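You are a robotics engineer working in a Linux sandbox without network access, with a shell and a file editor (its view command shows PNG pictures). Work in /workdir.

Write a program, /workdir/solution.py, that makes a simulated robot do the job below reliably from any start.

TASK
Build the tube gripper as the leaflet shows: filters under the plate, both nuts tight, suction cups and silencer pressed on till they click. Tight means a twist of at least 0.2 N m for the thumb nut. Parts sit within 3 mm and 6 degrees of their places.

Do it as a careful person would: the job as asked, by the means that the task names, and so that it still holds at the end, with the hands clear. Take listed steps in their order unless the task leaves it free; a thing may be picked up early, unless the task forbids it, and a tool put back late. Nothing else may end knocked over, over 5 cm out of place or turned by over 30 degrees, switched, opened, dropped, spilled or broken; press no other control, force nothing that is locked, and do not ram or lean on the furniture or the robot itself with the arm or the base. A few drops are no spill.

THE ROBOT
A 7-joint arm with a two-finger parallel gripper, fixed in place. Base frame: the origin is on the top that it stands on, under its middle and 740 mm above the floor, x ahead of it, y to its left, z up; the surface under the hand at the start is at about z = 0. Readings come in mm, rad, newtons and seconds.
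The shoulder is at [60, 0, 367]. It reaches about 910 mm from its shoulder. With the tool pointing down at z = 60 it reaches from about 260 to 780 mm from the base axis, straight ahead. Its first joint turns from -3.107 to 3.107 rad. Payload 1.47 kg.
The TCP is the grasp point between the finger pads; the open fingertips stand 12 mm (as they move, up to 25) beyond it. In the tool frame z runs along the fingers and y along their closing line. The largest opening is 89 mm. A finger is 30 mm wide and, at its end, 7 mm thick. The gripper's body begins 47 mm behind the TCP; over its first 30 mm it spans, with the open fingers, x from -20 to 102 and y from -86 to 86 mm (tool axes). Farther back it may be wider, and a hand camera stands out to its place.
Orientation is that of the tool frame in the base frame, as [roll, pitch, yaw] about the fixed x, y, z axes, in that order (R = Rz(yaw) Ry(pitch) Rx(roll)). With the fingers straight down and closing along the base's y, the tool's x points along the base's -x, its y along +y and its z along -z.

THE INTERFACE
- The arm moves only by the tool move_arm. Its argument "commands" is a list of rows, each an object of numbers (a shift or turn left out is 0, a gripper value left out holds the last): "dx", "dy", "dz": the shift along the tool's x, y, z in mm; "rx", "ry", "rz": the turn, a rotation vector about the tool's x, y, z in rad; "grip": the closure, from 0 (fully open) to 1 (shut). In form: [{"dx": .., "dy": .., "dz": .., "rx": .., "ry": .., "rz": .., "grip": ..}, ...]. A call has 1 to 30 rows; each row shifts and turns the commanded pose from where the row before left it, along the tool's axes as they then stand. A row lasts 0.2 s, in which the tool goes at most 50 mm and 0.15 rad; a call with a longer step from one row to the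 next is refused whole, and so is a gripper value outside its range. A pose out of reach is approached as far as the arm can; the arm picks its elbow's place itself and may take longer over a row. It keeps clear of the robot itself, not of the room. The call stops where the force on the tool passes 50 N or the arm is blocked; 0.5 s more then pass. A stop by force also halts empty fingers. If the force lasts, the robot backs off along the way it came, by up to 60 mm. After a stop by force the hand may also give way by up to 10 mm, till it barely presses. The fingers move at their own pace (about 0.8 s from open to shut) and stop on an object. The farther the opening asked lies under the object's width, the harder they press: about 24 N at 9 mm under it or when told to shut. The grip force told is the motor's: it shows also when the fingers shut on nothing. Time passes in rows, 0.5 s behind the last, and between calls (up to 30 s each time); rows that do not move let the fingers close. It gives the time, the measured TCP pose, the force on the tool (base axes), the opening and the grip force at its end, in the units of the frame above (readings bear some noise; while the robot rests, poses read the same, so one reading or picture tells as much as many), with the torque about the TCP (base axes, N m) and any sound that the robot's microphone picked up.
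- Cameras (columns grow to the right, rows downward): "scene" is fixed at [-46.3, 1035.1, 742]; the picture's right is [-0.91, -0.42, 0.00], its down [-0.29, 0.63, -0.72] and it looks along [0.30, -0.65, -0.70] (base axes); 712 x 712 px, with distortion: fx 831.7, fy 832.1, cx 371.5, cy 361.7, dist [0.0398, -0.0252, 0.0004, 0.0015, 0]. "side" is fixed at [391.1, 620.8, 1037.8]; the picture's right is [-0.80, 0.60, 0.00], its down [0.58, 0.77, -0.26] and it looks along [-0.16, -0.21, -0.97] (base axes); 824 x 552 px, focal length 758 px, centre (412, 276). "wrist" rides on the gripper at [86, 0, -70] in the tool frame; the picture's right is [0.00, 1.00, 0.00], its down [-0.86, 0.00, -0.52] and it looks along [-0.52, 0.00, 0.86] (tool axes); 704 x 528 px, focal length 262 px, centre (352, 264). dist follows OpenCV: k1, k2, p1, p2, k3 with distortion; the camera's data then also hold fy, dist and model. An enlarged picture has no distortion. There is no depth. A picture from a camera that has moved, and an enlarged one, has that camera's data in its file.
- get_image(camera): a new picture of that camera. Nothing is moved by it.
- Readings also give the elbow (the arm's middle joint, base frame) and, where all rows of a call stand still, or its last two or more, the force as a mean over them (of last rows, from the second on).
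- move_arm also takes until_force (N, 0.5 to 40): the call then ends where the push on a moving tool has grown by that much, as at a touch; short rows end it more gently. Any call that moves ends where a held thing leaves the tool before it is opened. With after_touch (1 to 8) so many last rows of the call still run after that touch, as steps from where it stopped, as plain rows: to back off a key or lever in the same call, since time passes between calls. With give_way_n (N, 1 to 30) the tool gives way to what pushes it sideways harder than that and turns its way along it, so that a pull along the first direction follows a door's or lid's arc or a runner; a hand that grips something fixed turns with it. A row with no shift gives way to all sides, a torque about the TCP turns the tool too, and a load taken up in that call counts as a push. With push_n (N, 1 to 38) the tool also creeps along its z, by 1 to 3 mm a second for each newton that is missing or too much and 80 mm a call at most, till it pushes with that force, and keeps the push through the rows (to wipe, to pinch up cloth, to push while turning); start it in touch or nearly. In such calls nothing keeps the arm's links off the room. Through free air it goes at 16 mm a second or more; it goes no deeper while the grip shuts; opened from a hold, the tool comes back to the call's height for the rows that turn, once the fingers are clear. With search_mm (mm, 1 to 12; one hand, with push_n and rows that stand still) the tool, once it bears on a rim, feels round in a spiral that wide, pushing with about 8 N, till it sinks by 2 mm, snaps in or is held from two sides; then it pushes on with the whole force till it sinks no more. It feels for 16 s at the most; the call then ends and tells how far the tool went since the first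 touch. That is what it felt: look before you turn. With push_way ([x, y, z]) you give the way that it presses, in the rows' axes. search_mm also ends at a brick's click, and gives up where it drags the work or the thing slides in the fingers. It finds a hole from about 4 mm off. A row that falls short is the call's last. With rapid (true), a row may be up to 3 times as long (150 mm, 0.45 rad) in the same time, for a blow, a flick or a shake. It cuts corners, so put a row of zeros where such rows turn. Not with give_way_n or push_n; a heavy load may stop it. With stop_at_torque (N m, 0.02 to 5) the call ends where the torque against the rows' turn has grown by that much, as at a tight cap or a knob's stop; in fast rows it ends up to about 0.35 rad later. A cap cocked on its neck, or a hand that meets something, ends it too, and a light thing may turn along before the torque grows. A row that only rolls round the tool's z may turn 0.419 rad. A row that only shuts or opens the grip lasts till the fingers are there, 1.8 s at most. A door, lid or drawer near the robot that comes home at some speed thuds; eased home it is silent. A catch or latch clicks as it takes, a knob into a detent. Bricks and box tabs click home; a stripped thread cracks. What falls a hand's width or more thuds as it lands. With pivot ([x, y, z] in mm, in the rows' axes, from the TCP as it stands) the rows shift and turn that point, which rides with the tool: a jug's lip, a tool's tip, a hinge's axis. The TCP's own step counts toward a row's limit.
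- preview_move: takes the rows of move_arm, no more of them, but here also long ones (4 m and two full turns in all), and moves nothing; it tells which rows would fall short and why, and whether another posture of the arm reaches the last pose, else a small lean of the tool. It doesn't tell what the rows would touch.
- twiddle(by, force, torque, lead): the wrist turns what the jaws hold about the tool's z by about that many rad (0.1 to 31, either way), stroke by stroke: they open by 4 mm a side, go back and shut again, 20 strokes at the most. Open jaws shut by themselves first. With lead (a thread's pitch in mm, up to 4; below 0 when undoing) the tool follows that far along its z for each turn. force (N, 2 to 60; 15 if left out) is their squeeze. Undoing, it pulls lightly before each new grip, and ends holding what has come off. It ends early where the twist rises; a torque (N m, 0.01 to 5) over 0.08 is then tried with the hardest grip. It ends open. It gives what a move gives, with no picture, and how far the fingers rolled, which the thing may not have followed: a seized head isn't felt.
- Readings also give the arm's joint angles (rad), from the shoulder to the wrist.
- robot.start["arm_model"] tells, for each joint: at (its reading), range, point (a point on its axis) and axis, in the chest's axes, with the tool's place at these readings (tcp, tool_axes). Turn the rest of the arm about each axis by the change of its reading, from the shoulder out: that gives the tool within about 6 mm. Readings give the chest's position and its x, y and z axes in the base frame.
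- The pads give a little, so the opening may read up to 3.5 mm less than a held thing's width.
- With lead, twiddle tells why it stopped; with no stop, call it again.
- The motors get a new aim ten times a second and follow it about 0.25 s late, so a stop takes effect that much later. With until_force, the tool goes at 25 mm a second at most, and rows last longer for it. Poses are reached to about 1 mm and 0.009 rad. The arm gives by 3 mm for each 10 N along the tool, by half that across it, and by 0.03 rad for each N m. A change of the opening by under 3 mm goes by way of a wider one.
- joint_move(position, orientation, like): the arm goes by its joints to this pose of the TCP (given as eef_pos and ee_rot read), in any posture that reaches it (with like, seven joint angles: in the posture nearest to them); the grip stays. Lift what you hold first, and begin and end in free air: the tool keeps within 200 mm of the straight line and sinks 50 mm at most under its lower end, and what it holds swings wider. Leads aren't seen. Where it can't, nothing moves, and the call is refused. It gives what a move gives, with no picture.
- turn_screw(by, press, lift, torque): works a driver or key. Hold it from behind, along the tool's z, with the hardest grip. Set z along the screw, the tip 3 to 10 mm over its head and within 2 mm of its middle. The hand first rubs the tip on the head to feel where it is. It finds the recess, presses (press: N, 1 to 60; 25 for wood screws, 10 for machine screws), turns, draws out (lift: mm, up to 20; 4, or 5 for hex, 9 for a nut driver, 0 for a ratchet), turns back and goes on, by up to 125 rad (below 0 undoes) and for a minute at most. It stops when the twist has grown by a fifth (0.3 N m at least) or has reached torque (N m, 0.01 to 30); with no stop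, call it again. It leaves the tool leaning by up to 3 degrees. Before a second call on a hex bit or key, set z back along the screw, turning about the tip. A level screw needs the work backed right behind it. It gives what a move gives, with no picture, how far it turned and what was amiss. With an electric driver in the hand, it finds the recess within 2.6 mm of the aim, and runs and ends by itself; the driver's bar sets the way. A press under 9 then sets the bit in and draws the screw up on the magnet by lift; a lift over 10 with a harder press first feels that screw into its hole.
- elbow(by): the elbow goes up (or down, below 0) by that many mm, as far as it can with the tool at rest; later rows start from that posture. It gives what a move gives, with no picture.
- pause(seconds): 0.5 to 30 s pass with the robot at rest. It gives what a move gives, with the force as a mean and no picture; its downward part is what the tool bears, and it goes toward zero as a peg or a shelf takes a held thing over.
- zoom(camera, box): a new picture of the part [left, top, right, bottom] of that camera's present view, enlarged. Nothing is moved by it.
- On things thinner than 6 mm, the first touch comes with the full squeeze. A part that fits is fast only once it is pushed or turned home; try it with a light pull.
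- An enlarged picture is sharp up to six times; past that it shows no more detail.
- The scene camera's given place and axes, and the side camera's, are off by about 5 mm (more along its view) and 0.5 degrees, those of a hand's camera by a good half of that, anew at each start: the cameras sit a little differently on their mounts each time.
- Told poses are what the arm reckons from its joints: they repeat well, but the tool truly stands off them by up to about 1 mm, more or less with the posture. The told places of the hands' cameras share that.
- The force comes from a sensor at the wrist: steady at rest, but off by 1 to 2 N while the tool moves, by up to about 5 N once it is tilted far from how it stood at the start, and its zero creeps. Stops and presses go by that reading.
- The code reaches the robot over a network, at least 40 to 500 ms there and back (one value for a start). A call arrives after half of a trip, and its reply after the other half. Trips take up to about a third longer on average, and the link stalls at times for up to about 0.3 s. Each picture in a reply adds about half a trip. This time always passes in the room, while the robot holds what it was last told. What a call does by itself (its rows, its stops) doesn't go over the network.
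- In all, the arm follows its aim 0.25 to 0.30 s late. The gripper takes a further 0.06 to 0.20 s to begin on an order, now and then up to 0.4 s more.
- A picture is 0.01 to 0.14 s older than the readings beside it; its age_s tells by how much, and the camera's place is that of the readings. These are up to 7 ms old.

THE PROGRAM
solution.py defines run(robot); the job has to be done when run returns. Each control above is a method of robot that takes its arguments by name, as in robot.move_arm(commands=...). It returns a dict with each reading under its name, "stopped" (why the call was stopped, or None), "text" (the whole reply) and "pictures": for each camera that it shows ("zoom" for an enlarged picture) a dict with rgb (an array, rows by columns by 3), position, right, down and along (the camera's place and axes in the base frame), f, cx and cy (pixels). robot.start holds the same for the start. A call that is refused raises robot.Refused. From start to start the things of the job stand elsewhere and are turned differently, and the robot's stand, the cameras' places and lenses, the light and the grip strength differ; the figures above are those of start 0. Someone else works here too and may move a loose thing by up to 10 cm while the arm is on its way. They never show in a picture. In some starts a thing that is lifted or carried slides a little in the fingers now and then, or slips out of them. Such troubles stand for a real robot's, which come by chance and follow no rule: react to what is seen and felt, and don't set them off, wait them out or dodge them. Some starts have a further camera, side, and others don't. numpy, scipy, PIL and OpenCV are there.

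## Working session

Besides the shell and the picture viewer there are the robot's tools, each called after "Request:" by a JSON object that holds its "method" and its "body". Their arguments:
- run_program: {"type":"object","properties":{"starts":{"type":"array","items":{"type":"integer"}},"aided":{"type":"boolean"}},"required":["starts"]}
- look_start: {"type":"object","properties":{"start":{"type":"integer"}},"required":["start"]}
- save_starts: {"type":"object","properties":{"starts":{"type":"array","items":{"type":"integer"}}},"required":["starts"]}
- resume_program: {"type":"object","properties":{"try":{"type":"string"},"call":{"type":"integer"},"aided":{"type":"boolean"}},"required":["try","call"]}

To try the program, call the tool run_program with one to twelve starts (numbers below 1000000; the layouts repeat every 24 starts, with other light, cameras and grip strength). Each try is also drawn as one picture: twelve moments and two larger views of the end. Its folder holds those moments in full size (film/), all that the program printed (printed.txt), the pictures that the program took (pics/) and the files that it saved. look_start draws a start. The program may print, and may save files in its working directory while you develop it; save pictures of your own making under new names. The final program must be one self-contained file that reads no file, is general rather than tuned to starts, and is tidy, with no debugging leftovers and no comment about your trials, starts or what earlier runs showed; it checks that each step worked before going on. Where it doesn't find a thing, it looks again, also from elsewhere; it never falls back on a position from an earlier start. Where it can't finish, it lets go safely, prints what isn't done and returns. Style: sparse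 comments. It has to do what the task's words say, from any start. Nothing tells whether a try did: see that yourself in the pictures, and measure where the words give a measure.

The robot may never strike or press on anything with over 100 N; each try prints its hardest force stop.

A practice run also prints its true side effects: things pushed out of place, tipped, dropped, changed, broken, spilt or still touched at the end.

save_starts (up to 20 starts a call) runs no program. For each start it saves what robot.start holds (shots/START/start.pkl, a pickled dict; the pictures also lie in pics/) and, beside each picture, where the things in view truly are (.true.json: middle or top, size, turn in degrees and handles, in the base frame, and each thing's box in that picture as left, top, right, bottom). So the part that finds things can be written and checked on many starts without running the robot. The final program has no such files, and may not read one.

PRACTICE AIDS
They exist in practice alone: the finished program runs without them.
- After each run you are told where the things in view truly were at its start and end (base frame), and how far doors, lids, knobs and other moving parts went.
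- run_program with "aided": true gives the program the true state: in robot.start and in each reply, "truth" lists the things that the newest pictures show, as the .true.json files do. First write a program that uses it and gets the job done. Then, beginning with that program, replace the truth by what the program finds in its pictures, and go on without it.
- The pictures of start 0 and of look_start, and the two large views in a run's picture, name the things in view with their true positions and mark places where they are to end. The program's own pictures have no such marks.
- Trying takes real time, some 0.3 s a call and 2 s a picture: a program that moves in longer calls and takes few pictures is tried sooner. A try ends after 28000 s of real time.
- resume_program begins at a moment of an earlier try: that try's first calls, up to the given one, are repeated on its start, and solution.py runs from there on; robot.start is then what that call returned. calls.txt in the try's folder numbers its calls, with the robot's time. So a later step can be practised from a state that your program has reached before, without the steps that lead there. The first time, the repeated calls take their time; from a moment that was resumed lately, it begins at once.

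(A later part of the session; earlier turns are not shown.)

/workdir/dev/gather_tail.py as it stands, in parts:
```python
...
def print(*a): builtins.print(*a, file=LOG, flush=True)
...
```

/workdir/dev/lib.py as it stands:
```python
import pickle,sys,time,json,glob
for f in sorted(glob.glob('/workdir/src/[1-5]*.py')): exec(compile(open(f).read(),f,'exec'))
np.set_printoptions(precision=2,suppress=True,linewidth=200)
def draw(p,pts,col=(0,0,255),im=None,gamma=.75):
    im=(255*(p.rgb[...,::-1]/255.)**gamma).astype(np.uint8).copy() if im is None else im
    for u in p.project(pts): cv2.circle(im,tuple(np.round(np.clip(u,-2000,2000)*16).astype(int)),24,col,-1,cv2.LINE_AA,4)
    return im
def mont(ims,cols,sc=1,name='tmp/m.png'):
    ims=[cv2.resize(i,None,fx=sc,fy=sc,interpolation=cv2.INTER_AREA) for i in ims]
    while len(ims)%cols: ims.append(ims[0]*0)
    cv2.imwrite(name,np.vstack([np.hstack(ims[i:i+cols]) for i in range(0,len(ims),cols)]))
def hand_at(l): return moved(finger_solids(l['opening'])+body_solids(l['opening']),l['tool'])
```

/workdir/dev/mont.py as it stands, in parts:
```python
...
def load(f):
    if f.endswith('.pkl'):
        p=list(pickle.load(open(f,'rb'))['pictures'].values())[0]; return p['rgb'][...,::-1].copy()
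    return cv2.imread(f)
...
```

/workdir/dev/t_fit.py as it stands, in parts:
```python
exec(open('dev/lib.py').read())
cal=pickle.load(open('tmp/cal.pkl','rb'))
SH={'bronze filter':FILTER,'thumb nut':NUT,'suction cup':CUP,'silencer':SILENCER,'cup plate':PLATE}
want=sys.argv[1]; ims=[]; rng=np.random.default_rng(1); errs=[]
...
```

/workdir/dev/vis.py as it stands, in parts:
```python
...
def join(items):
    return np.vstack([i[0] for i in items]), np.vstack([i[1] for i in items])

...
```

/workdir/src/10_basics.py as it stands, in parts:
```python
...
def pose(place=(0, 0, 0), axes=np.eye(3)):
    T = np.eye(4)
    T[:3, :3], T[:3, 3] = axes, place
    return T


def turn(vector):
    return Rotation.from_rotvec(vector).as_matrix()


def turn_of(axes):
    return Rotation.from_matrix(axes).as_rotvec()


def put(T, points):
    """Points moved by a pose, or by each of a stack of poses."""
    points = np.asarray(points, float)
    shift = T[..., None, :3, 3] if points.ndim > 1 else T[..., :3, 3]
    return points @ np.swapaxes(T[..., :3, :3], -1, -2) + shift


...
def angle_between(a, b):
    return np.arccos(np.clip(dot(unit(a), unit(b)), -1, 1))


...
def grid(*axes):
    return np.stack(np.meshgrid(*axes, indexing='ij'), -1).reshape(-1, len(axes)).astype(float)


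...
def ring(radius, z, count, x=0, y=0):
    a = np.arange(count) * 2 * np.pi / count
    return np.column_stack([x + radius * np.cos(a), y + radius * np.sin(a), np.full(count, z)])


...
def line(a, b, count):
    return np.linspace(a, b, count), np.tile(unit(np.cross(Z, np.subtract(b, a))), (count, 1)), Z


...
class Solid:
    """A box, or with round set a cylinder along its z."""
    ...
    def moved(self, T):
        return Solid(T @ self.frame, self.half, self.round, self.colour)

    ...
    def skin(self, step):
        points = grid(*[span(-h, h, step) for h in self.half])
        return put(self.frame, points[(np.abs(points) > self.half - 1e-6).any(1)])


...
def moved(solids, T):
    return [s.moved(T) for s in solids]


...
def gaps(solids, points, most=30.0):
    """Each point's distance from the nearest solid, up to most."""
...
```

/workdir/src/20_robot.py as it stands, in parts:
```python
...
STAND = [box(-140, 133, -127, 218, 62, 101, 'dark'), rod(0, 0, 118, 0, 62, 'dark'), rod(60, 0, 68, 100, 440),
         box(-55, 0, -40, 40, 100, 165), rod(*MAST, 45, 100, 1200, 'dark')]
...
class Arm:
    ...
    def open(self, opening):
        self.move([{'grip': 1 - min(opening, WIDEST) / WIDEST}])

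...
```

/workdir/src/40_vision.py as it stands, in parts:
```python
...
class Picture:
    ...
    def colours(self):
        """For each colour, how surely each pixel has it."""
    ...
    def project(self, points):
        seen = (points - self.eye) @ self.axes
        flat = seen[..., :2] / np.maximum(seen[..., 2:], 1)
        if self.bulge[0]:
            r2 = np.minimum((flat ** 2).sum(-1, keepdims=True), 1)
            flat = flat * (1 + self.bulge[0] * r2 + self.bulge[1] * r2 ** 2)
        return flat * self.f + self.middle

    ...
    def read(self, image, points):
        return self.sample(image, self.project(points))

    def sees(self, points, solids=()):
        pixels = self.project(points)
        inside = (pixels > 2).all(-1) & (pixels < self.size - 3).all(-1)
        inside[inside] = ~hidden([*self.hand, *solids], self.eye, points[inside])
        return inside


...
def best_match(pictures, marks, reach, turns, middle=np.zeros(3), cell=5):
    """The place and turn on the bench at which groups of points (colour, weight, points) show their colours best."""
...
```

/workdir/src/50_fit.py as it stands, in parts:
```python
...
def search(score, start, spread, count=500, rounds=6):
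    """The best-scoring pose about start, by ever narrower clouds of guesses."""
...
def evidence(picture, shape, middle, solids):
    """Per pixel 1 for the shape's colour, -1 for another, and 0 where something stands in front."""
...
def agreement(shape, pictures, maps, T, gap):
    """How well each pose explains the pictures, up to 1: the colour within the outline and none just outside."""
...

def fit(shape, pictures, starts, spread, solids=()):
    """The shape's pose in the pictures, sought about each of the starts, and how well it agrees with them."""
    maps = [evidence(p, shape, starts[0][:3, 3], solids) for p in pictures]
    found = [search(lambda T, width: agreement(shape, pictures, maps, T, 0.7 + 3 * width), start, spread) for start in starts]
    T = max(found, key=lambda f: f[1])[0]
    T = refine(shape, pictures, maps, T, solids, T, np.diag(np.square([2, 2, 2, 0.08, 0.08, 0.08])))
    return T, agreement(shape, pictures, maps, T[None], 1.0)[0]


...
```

View /workdir/tmp/m_nut.png

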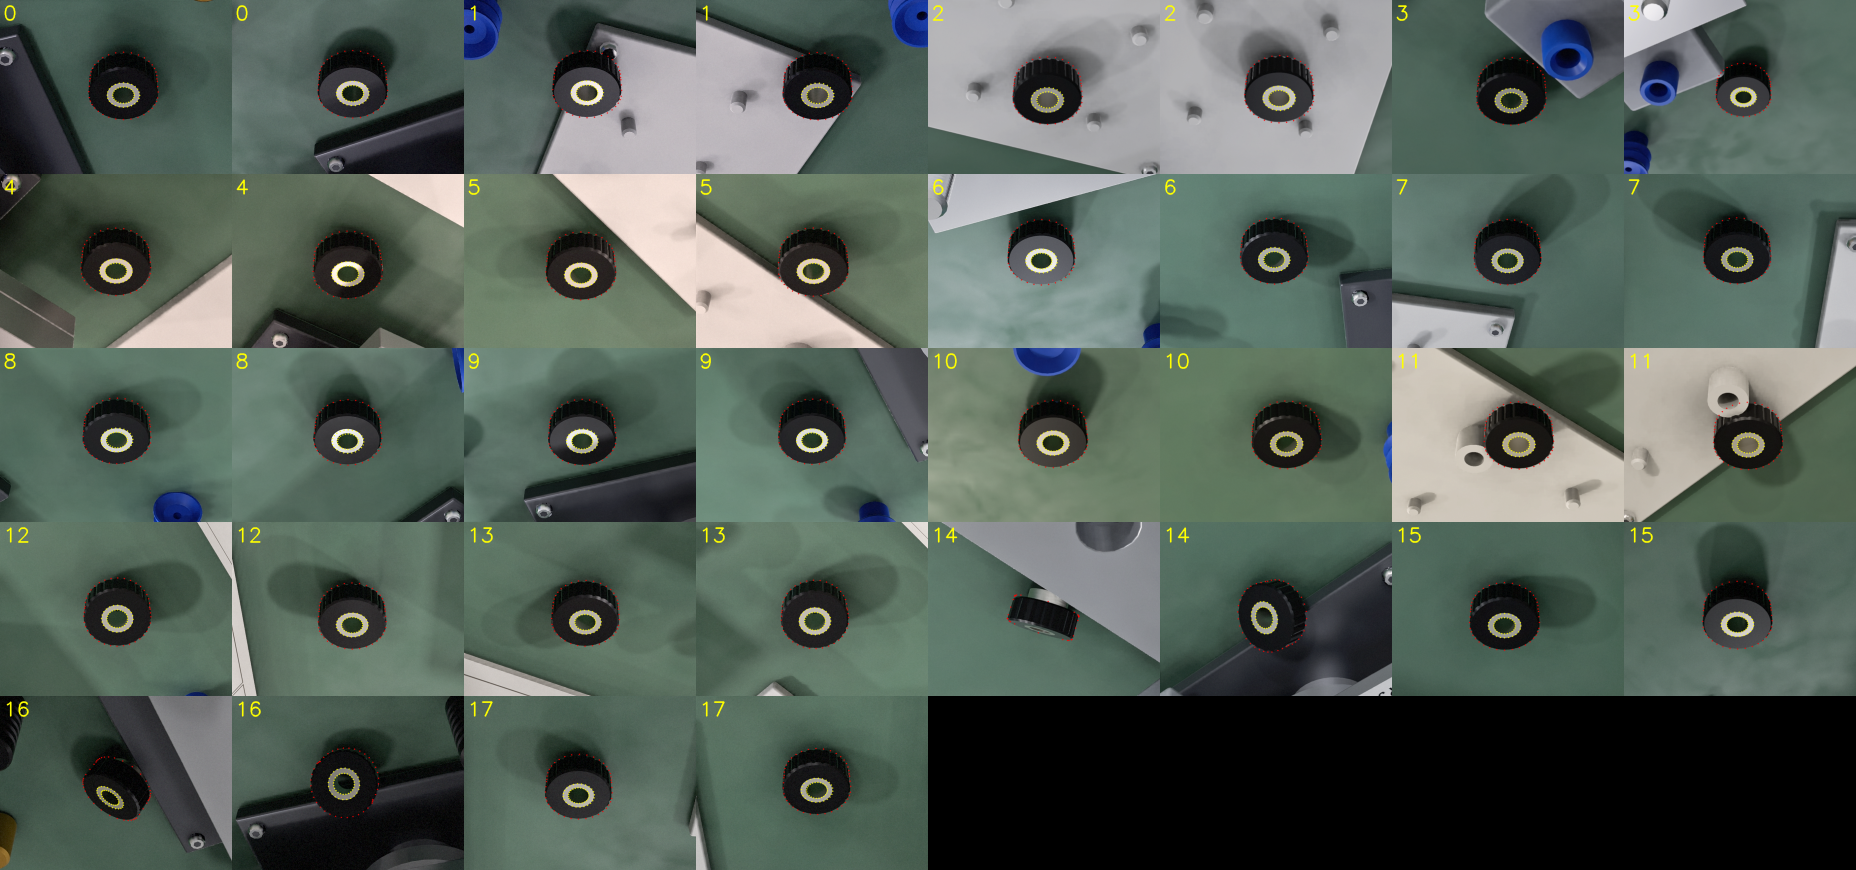

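View /workdir/tmp/m_sil.png

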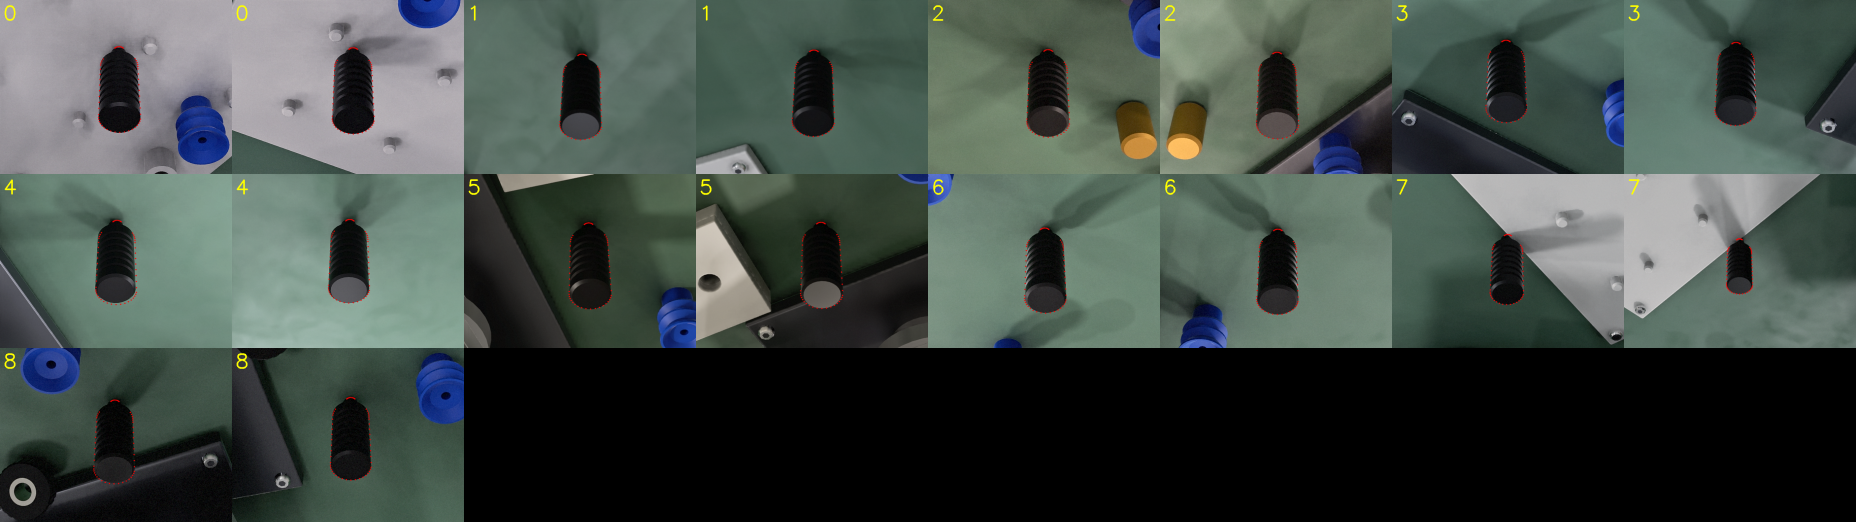

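View /workdir/tmp/m_plate.png

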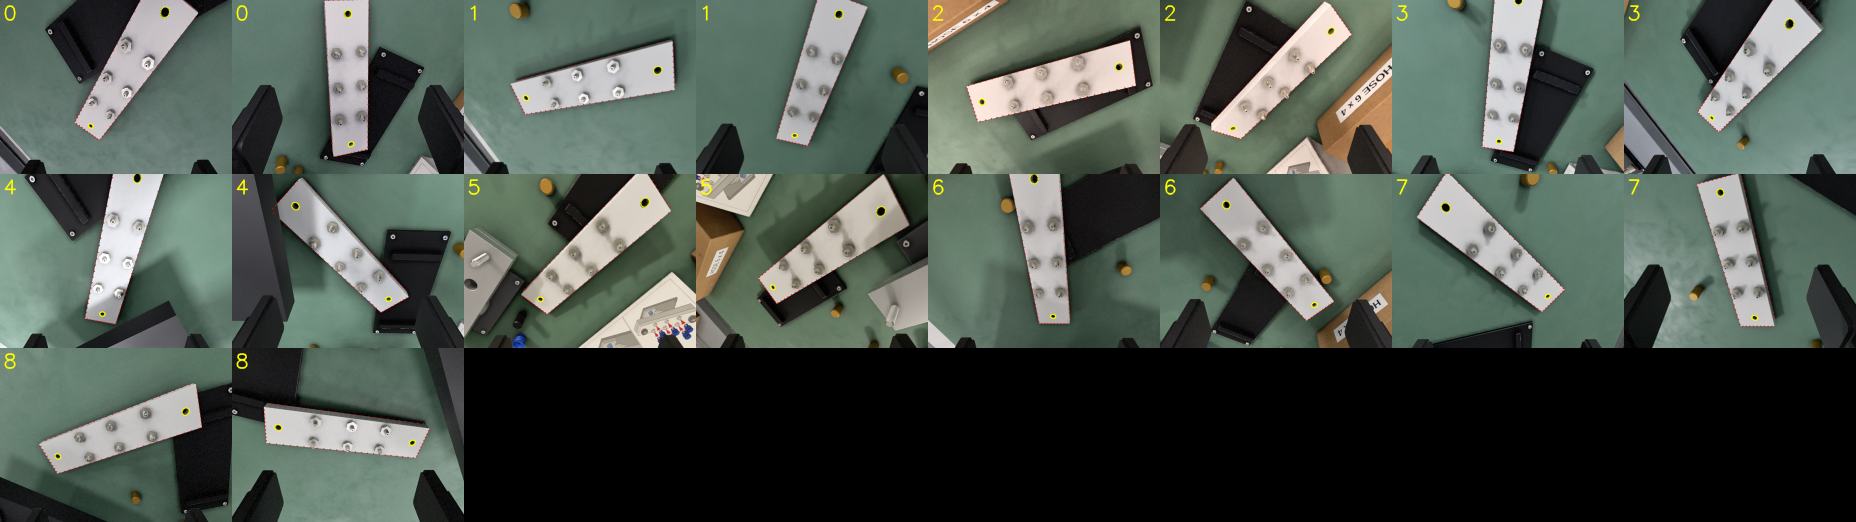

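```bash
cd /workdir && python - <<'E'
import re
s=open('src/50_fit.py').read()
s=s.replace('''def fit(shape, pictures, starts, spread, solids=()):
    """The shape's pose in the pictures, sought about each of the starts, and how well it agrees with them."""
    maps = [evidence(p, shape, starts[0][:3, 3], solids) for p in pictures]
    found = [search(lambda T, width: agreement(shape, pictures, maps, T, 0.7 + 3 * width), start, spread) for start in starts]
    T = max(found, key=lambda f: f[1])[0]
''','''def rough_fit(shape, pictures, maps, starts, spread, count=500, gap=0.7):
    def score(T, width):
        return agreement(shape, pictures, maps, T, gap + 3 * width)

    return max((search(score, start, spread, count) for start in starts), key=lambda found: found[1])


def fit(shape, pictures, starts, spread, solids=()):
    """The shape's pose in the pictures, sought about each of the starts, and how well it agrees with them."""
    maps = [evidence(p, shape, starts[0][:3, 3], solids) for p in pictures]
    T = rough_fit(shape, pictures, maps, starts, spread)[0]
''')
open('src/50_fit.py','w').write(s)
E
cat > src/55_spot.py <<'E'
# ---------------------------------------------------------------- finding loose parts

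@dataclass(eq=False)
class Part:
    shape: object
    T: np.ndarray
    quality: float = 1.0
    failures: int = 0

    @property
    def place(self):
        return self.T[:3, 3]

    @property
    def solids(self):
        return moved(self.shape.solids, self.T)


def unexplained(picture, colour, solids):
    """Per pixel 1 for the colour, -1 for another, and 0 where a known thing accounts for it."""
    known = np.zeros(picture.rgb.shape[:2], np.uint8)
    for solid in solids:
        if solid.colour == colour:
            points = solid.skin(60)
            points = points[(points - picture.eye) @ picture.axes[:, 2] > 20]
            if len(points):
                cv2.fillConvexPoly(known, cv2.convexHull(picture.project(points).astype(np.int32)), 1)
    return np.minimum(2 * picture.colours[colour] - 1, 1 - cv2.dilate(known, np.ones((3, 3))).astype(np.float32))


def attitudes(place):
    """Upright, upside down and lying."""
    lying = [turn(k * np.pi / 2 * Z) @ turn(np.pi / 2 * X) for k in range(4)]
    return [pose(place, axes) for axes in (np.eye(3), turn(np.pi * X), *lying)]


def blobs(pictures, maps, points, solids):
    """The middles of small clumps of points on whose colour the pictures agree, clearest first."""
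    votes = np.array([p.read(image, points) for p, image in zip(pictures, maps)])
    lively = (votes > 0.3).sum(0) >= 2
    points, votes = points[lively], votes[:, lively]
    if not len(points):
        return []
    seen = np.array([p.sees(points, solids) for p in pictures])
    score = (votes * seen).sum(0) / (seen.sum(0) + 0.5) * ((votes * seen > 0.3).sum(0) >= 2) * (gaps(solids, points) > 2)
    points, score = points[score > 0.2], score[score > 0.2]
    found = []
    while len(found) < 25 and score.any():
        middle = points[score.argmax()]
        for _ in range(3):
            near = np.linalg.norm((points - middle)[:, :2], axis=1) < 11
            middle = np.average(points[near], 0, score[near] ** 2 + 1e-9)
        if score[near].sum() > 3:
            found.append(middle)
        score[score.argmax()] = 0
        score[np.linalg.norm((points - middle)[:, :2], axis=1) < 18] = 0
    return found


def spot_rounds(pictures, shapes, points, solids):
    """Parts of these shapes, which share a colour, among the points."""
    maps = {p: unexplained(p, shapes[0].colour, solids) for p in pictures}
    parts = []
    for middle in blobs(pictures, list(maps.values()), points, solids):
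        shown = [p for p in pictures if p.sees(middle + ring(6, 3, 6), solids).mean() > 0.7]
        shown = sorted(shown, key=lambda p: np.linalg.norm(p.eye - middle))[:4]
        if len(shown) > 1:
            fits = [Part(shape, *rough_fit(shape, shown, [maps[p] for p in shown], attitudes(middle)[::2], [4, 4, 5, 0.4, 0.4, 0.4], 120, 2))
                    for shape in shapes]
            parts.append(max(fits, key=lambda part: part.quality))
    return parts


def spot_plate(pictures, station, solids):
    maps = {p: unexplained(p, PLATE.colour, solids) for p in pictures}
    cell, rows, columns = 5, np.arange(-700, 700, 5), np.arange(-350, 450, 5)
    points = put(station, grid(rows, columns, [24]))
    seen = np.array([p.sees(points, [s for s in solids if s.half.max() > 50]) for p in pictures])
    votes = np.array([p.read(maps[p], points) for p in pictures])
    plan = ((votes * seen).sum(0) / (seen.sum(0) + 0.5)).reshape(len(rows), -1).astype(np.float32)
    offsets, found = grid(*[np.arange(-28, 29) * cell] * 2, [0]), []
    for angle in np.arange(0, np.pi, 0.08):
        distance = Solid(pose(axes=turn(angle * Z)), PLATE.half).distance(offsets).reshape(57, 57)
        inner, outer = distance <= -4, (distance > 6) & (distance < 22)
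        score = cv2.filter2D(plan, -1, (inner / inner.sum() - outer / outer.sum()) / 2)
        found.append((score.max(), pose(points[score.argmax()], station[:3, :3] @ turn(angle * Z))))
    T = max(found, key=lambda f: f[0])[1]
    shown = sorted(pictures, key=lambda p: -p.sees(put(T, PLATE.skin + 8 * Z), solids).mean().round(1) + np.linalg.norm(p.eye - T[:3, 3]) / 2000)[:3]
    return Part(PLATE, *rough_fit(PLATE, shown, [maps[p] for p in shown], [T], [9, 9, 9, 0.2, 0.2, 0.08], 800, 2.5))


E
cat > dev/t_spot.py <<'E'
exec(open('dev/lib.py').read())
cal=pickle.load(open('tmp/cal.pkl','rb'))
SH={'bronze filter':FILTER,'thumb nut':NUT,'suction cup':CUP,'silencer':SILENCER,'cup plate':PLATE}
for f in sorted(cal):
    d=pickle.load(open(f,'rb')); S,m,mat=cal[f]; t0=time.time()
    pics=[Picture(l['pic'],mat,hand_at(l),m) for l in d['log'] if l['name'].startswith('wide')]
    if len(pics)<9: continue
    yaw=turn_of(S[:3,:3])[2]
    Lf,sl=best_match(pics,LEAFLET_MARKS,100,yaw+np.linspace(-.3,.3,21),put(S,[0,-320,0]))
    P=[best_match(pics,PARCEL_MARKS,70,yaw+np.linspace(-.2,.2,11),put(S,[x,-318,0])) for x in (-430,430)]
    solids=STAND+moved(LEAFLET,Lf)+moved(FIXTURES+ROOM,S)+[PARCEL[0].moved(p[0]) for p in P]
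    t1=time.time()
    plate=spot_plate(pics,S,solids); t2=time.time()
    pts=put(S,grid(np.arange(-600,600,3),np.arange(-250,380,3),[9,17,27]))
    parts=[plate]
    for shapes in ([FILTER],[CUP],[NUT,SILENCER]): parts+=spot_rounds(pics,shapes,pts,solids+plate.solids)
    print('==',f[9:16],round(t1-t0,1),round(t2-t1,1),round(time.time()-t2,1),'leaf',round(sl,2),[round(p[1],2) for p in P],[ (np.array(t['centre'])[:2]-min([Lf]+[p[0] for p in P],key=lambda T:np.linalg.norm(T[:3,3]-t['centre']))[:2,3]).round() for t in d['truth'].values() if t['name'] not in SH])
    used=set(); line=[]
    for t in d['truth'].values():
        if t['name'] not in SH: continue
        b=min(parts,key=lambda p:np.linalg.norm(p.place-t['centre'])); e=np.linalg.norm(b.place+(7*b.T[:3,2] if b.shape is PLATE else 0)-t['centre'])
        if e>12 or b.shape is not SH[t['name']]: print('  MISS',t['name'],put(np.linalg.inv(S),t['centre']),b.shape.name,e.round(1),b.quality.round(2))
        else: used.add(b); line.append(f"{b.shape.name[:3]} {e:.1f}/{b.quality:.2f}/{np.degrees(angle_between(b.T[:3,2],Z))-t['tilt']:.0f}")
    print('  ',' '.join(line))
    for p in parts:
        if p not in used: print('  extra',p.shape.name,put(np.linalg.inv(S),p.place).round(),p.quality.round(2))
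E
python dev/t_spot.py
```

```text
== start25 2.0 1.5 3.2 leaf 0.81 [np.float32(0.68), np.float32(0.64)] [array([2., 7.]), array([ -0., -12.]), array([0., 3.])]
   fil 1.8/0.78/10 fil 3.3/0.91/175 fil 2.8/0.90/175 cup 2.5/0.84/1 thu 1.4/0.60/16 thu 3.9/0.76/5 suc 3.5/0.95/3 suc 3.9/0.95/4 suc 2.9/0.96/7 suc 0.1/0.87/7 suc 3.5/0.87/13 suc 1.7/0.96/5 sil 1.6/0.88/1
  extra filter [ 277. -239.   10.] 0.43
  extra thumb nut [ 593. -233.   40.] 0.4
== start27 1.9 1.6 3.0 leaf 0.81 [np.float32(0.62), np.float32(0.6)] [array([4., 3.]), array([-9., -5.]), array([-2., -2.])]
  MISS silencer [-121.5  -152.36   21.  ] thumb nut 9.6 0.36
   fil 1.7/0.82/172 fil 2.2/0.77/10 fil 2.5/0.74/15 cup 6.6/0.68/6 thu 1.1/0.69/6 thu 6.2/0.46/131 suc 1.0/0.98/8 suc 0.9/0.93/5 suc 4.0/0.75/22 suc 1.9/0.98/8 suc 0.9/0.83/6 suc 2.1/0.93/15
  extra thumb nut [-113. -156.   19.] 0.36
== start28 1.6 1.4 3.8 leaf 0.84 [np.float32(0.54), np.float32(0.48)] [array([3., 0.]), array([11., -1.]), array([11.,  2.])]
   fil 2.1/0.91/172 fil 2.5/0.94/175 fil 2.3/0.93/7 cup 2.2/0.90/-0 thu 1.9/0.67/3 thu 2.0/0.50/2 suc 4.6/0.88/25 suc 1.2/0.97/3 suc 0.8/1.00/4 suc 1.3/0.97/8 suc 1.1/0.96/4 suc 4.0/0.88/11 sil 2.3/0.66/167
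  extra filter [ 277. -239.   14.] 0.3
  extra suction cup [-309. -185.   13.] 0.96
== start29 1.7 1.5 3.9 leaf 0.83 [np.float32(0.61), np.float32(0.51)] [array([-1.,  3.]), array([-6.,  3.]), array([-1.,  5.])]
   fil 1.2/0.81/9 fil 1.3/0.99/1 fil 1.7/0.99/3 cup 0.5/0.91/-2 thu 1.6/0.73/4 thu 1.0/0.52/7 suc 3.3/0.95/17 suc 1.5/0.93/5 suc 1.0/0.93/5 suc 1.0/0.97/8 suc 1.1/0.98/10 suc 1.0/0.90/5 sil 6.6/0.63/176
== start30 1.8 1.5 3.4 leaf 0.86 [np.float32(0.55), np.float32(0.53)] [array([-3., -1.]), array([ 2., -6.]), array([2., 0.])]
   fil 2.3/0.79/164 fil 1.8/0.91/171 fil 1.8/0.87/176 cup 2.3/0.82/2 thu 1.3/0.54/10 thu 0.9/0.65/6 suc 1.6/0.97/5 suc 2.0/0.95/4 suc 1.2/0.98/5 suc 0.8/0.98/5 suc 1.3/0.82/9 suc 2.0/0.98/5 sil 2.5/0.55/10
  extra filter [ 278. -241.    9.] 0.22
  extra thumb nut [391.  97.   9.] 0.44
== start31 1.8 1.5 4.3 leaf 0.82 [np.float32(0.61), np.float32(0.53)] [array([-1.,  0.]), array([-5.,  4.]), array([-5., -1.])]
   fil 3.0/0.96/5 fil 2.6/0.78/171 fil 3.0/0.97/5 cup 1.6/0.93/2 thu 3.3/0.37/21 thu 0.9/0.78/1 suc 1.9/1.00/8 suc 2.1/0.95/8 suc 1.5/0.99/5 suc 1.2/0.98/4 suc 0.9/0.90/6 suc 2.5/0.90/10 sil 2.6/0.80/2
  extra thumb nut [-270.  -89.   13.] 0.78
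  extra thumb nut [ 60. -54.   6.] 0.31
  extra thumb nut [-192. -235.   20.] 0.37
== start33 2.1 1.5 2.6 leaf 0.87 [np.float32(0.58), np.float32(0.65)] [array([ 4., -2.]), array([ 6., -3.]), array([ 8., -6.])]
  MISS thumb nut [  46.95 -145.44    8.  ] silencer 5.4 0.5
   fil 1.9/0.83/5 fil 2.9/0.98/2 fil 4.0/0.76/6 cup 2.7/0.79/-1 thu 2.2/0.68/3 suc 1.2/0.97/2 suc 3.2/0.95/11 suc 1.9/0.98/3 suc 3.1/0.94/5 suc 3.3/0.85/7 suc 3.2/0.98/6 sil 3.2/0.62/10
  extra silencer [  48. -141.   11.] 0.5
== start34 1.8 1.4 3.4 leaf 0.79 [np.float32(0.69), np.float32(0.63)] [array([-2.,  2.]), array([-2.,  3.]), array([-6.,  9.])]
   fil 2.4/0.81/172 fil 1.1/0.92/10 fil 0.7/0.70/8 cup 1.8/0.81/1 thu 5.3/0.39/77 thu 1.2/0.58/4 suc 1.3/0.96/7 suc 1.2/1.00/3 suc 1.1/0.93/6 suc 1.0/0.99/6 suc 0.8/0.98/6 suc 1.5/0.95/-4 sil 3.8/0.59/6
  extra filter [ 278. -237.    9.] 0.28
  extra silencer [-193. -258.    9.] 0.31
  extra thumb nut [-406. -152.    7.] 0.6
== start35 1.6 1.3 3.5 leaf 0.8 [np.float32(0.67), np.float32(0.6)] [array([ 1., -2.]), array([ 3., -3.]), array([ 1., -5.])]
   fil 2.3/0.86/5 fil 2.5/0.87/175 fil 1.7/0.87/8 cup 1.6/0.88/-0 thu 1.7/0.48/5 thu 0.7/0.57/6 suc 2.2/1.00/5 suc 1.5/0.98/7 suc 1.6/0.96/4 suc 0.9/0.97/5 suc 2.6/0.98/6 suc 1.1/0.98/6 sil 1.8/0.58/3
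```

```bash
cd /workdir && cat > tmp/x.py <<'E'
exec(open('dev/lib.py').read())
cal=pickle.load(open('tmp/cal.pkl','rb')); ims=[]
for s,P in ((28,[-309,-185,13]),(31,[-270,-89,13]),(34,[-406,-152,7])):
    f=f'runs/016_start{s}/log.pkl'; d=pickle.load(open(f,'rb')); S,m,mat=cal[f]
    print([ (t['name'][:5],put(np.linalg.inv(S),t['centre']).round()) for t in d['truth'].values()])
    pics=[Picture(l['pic'],mat,hand_at(l),m) for l in d['log'] if l['name'].startswith('wide-')]
    for p in pics: ims.append(draw(p,put(S,ring(25,0,16)+P)))
mont(ims,3,.9)
E
python tmp/x.py
```

```text
[('bronz', array([  75., -124.,   11.])), ('bronz', array([77., 90., 11.])), ('bronz', array([  27., -105.,   11.])), ('cup p', array([ 316., -123.,   31.])), ('thumb', array([-122.,  -46.,    8.])), ('thumb', array([-225., -119.,    8.])), ('sucti', array([-13., -46.,  21.])), ('sucti', array([ 28., 100.,  13.])), ('sucti', array([-143.,  134.,   13.])), ('sucti', array([-188.,   84.,   13.])), ('sucti', array([-310., -185.,   13.])), ('sucti', array([-75.,  83.,  13.])), ('silen', array([-27., -99.,  21.])), ('leafl', array([  17., -315.,  133.])), ('taped', array([ 429., -322.,   35.])), ('taped', array([-431., -320.,   28.]))]
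[('bronz', array([196.,  78.,  11.])), ('bronz', array([ 78., 147.,  11.])), ('bronz', array([206., -12.,  11.])), ('cup p', array([ 167., -101.,   28.])), ('thumb', array([  1., 156.,   8.])), ('thumb', array([-268.,  -89.,   14.])), ('sucti', array([128., 115.,  13.])), ('sucti', array([ -39., -112.,   13.])), ('sucti', array([-214., -166.,   13.])), ('sucti', array([-351., -189.,   13.])), ('sucti', array([-305.,   16.,   19.])), ('sucti', array([  3., 104.,  13.])), ('silen', array([ 17., -85.,  21.])), ('leafl', array([  24., -315.,  133.])), ('taped', array([ 430., -319.,   35.])), ('taped', array([-430., -319.,   28.]))]
[('bronz', array([165., 158.,  11.])), ('bronz', array([ 141., -133.,   11.])), ('bronz', array([372., 193.,  11.])), ('cup p', array([341.,  97.,  14.])), ('thumb', array([19., 65., 11.])), ('thumb', array([-405., -152.,    8.])), ('sucti', array([121., 189.,  13.])), ('sucti', array([-139.,  166.,   13.])), ('sucti', array([-258., -124.,   13.])), ('sucti', array([131.,  68.,  13.])), ('sucti', array([-163., -138.,   13.])), ('sucti', array([  10., -103.,   13.])), ('silen', array([-258.,   64.,   21.])), ('leafl', array([  18., -313.,  133.])), ('taped', array([-430., -320.,   28.])), ('taped', array([ 430., -319.,   35.]))]
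```

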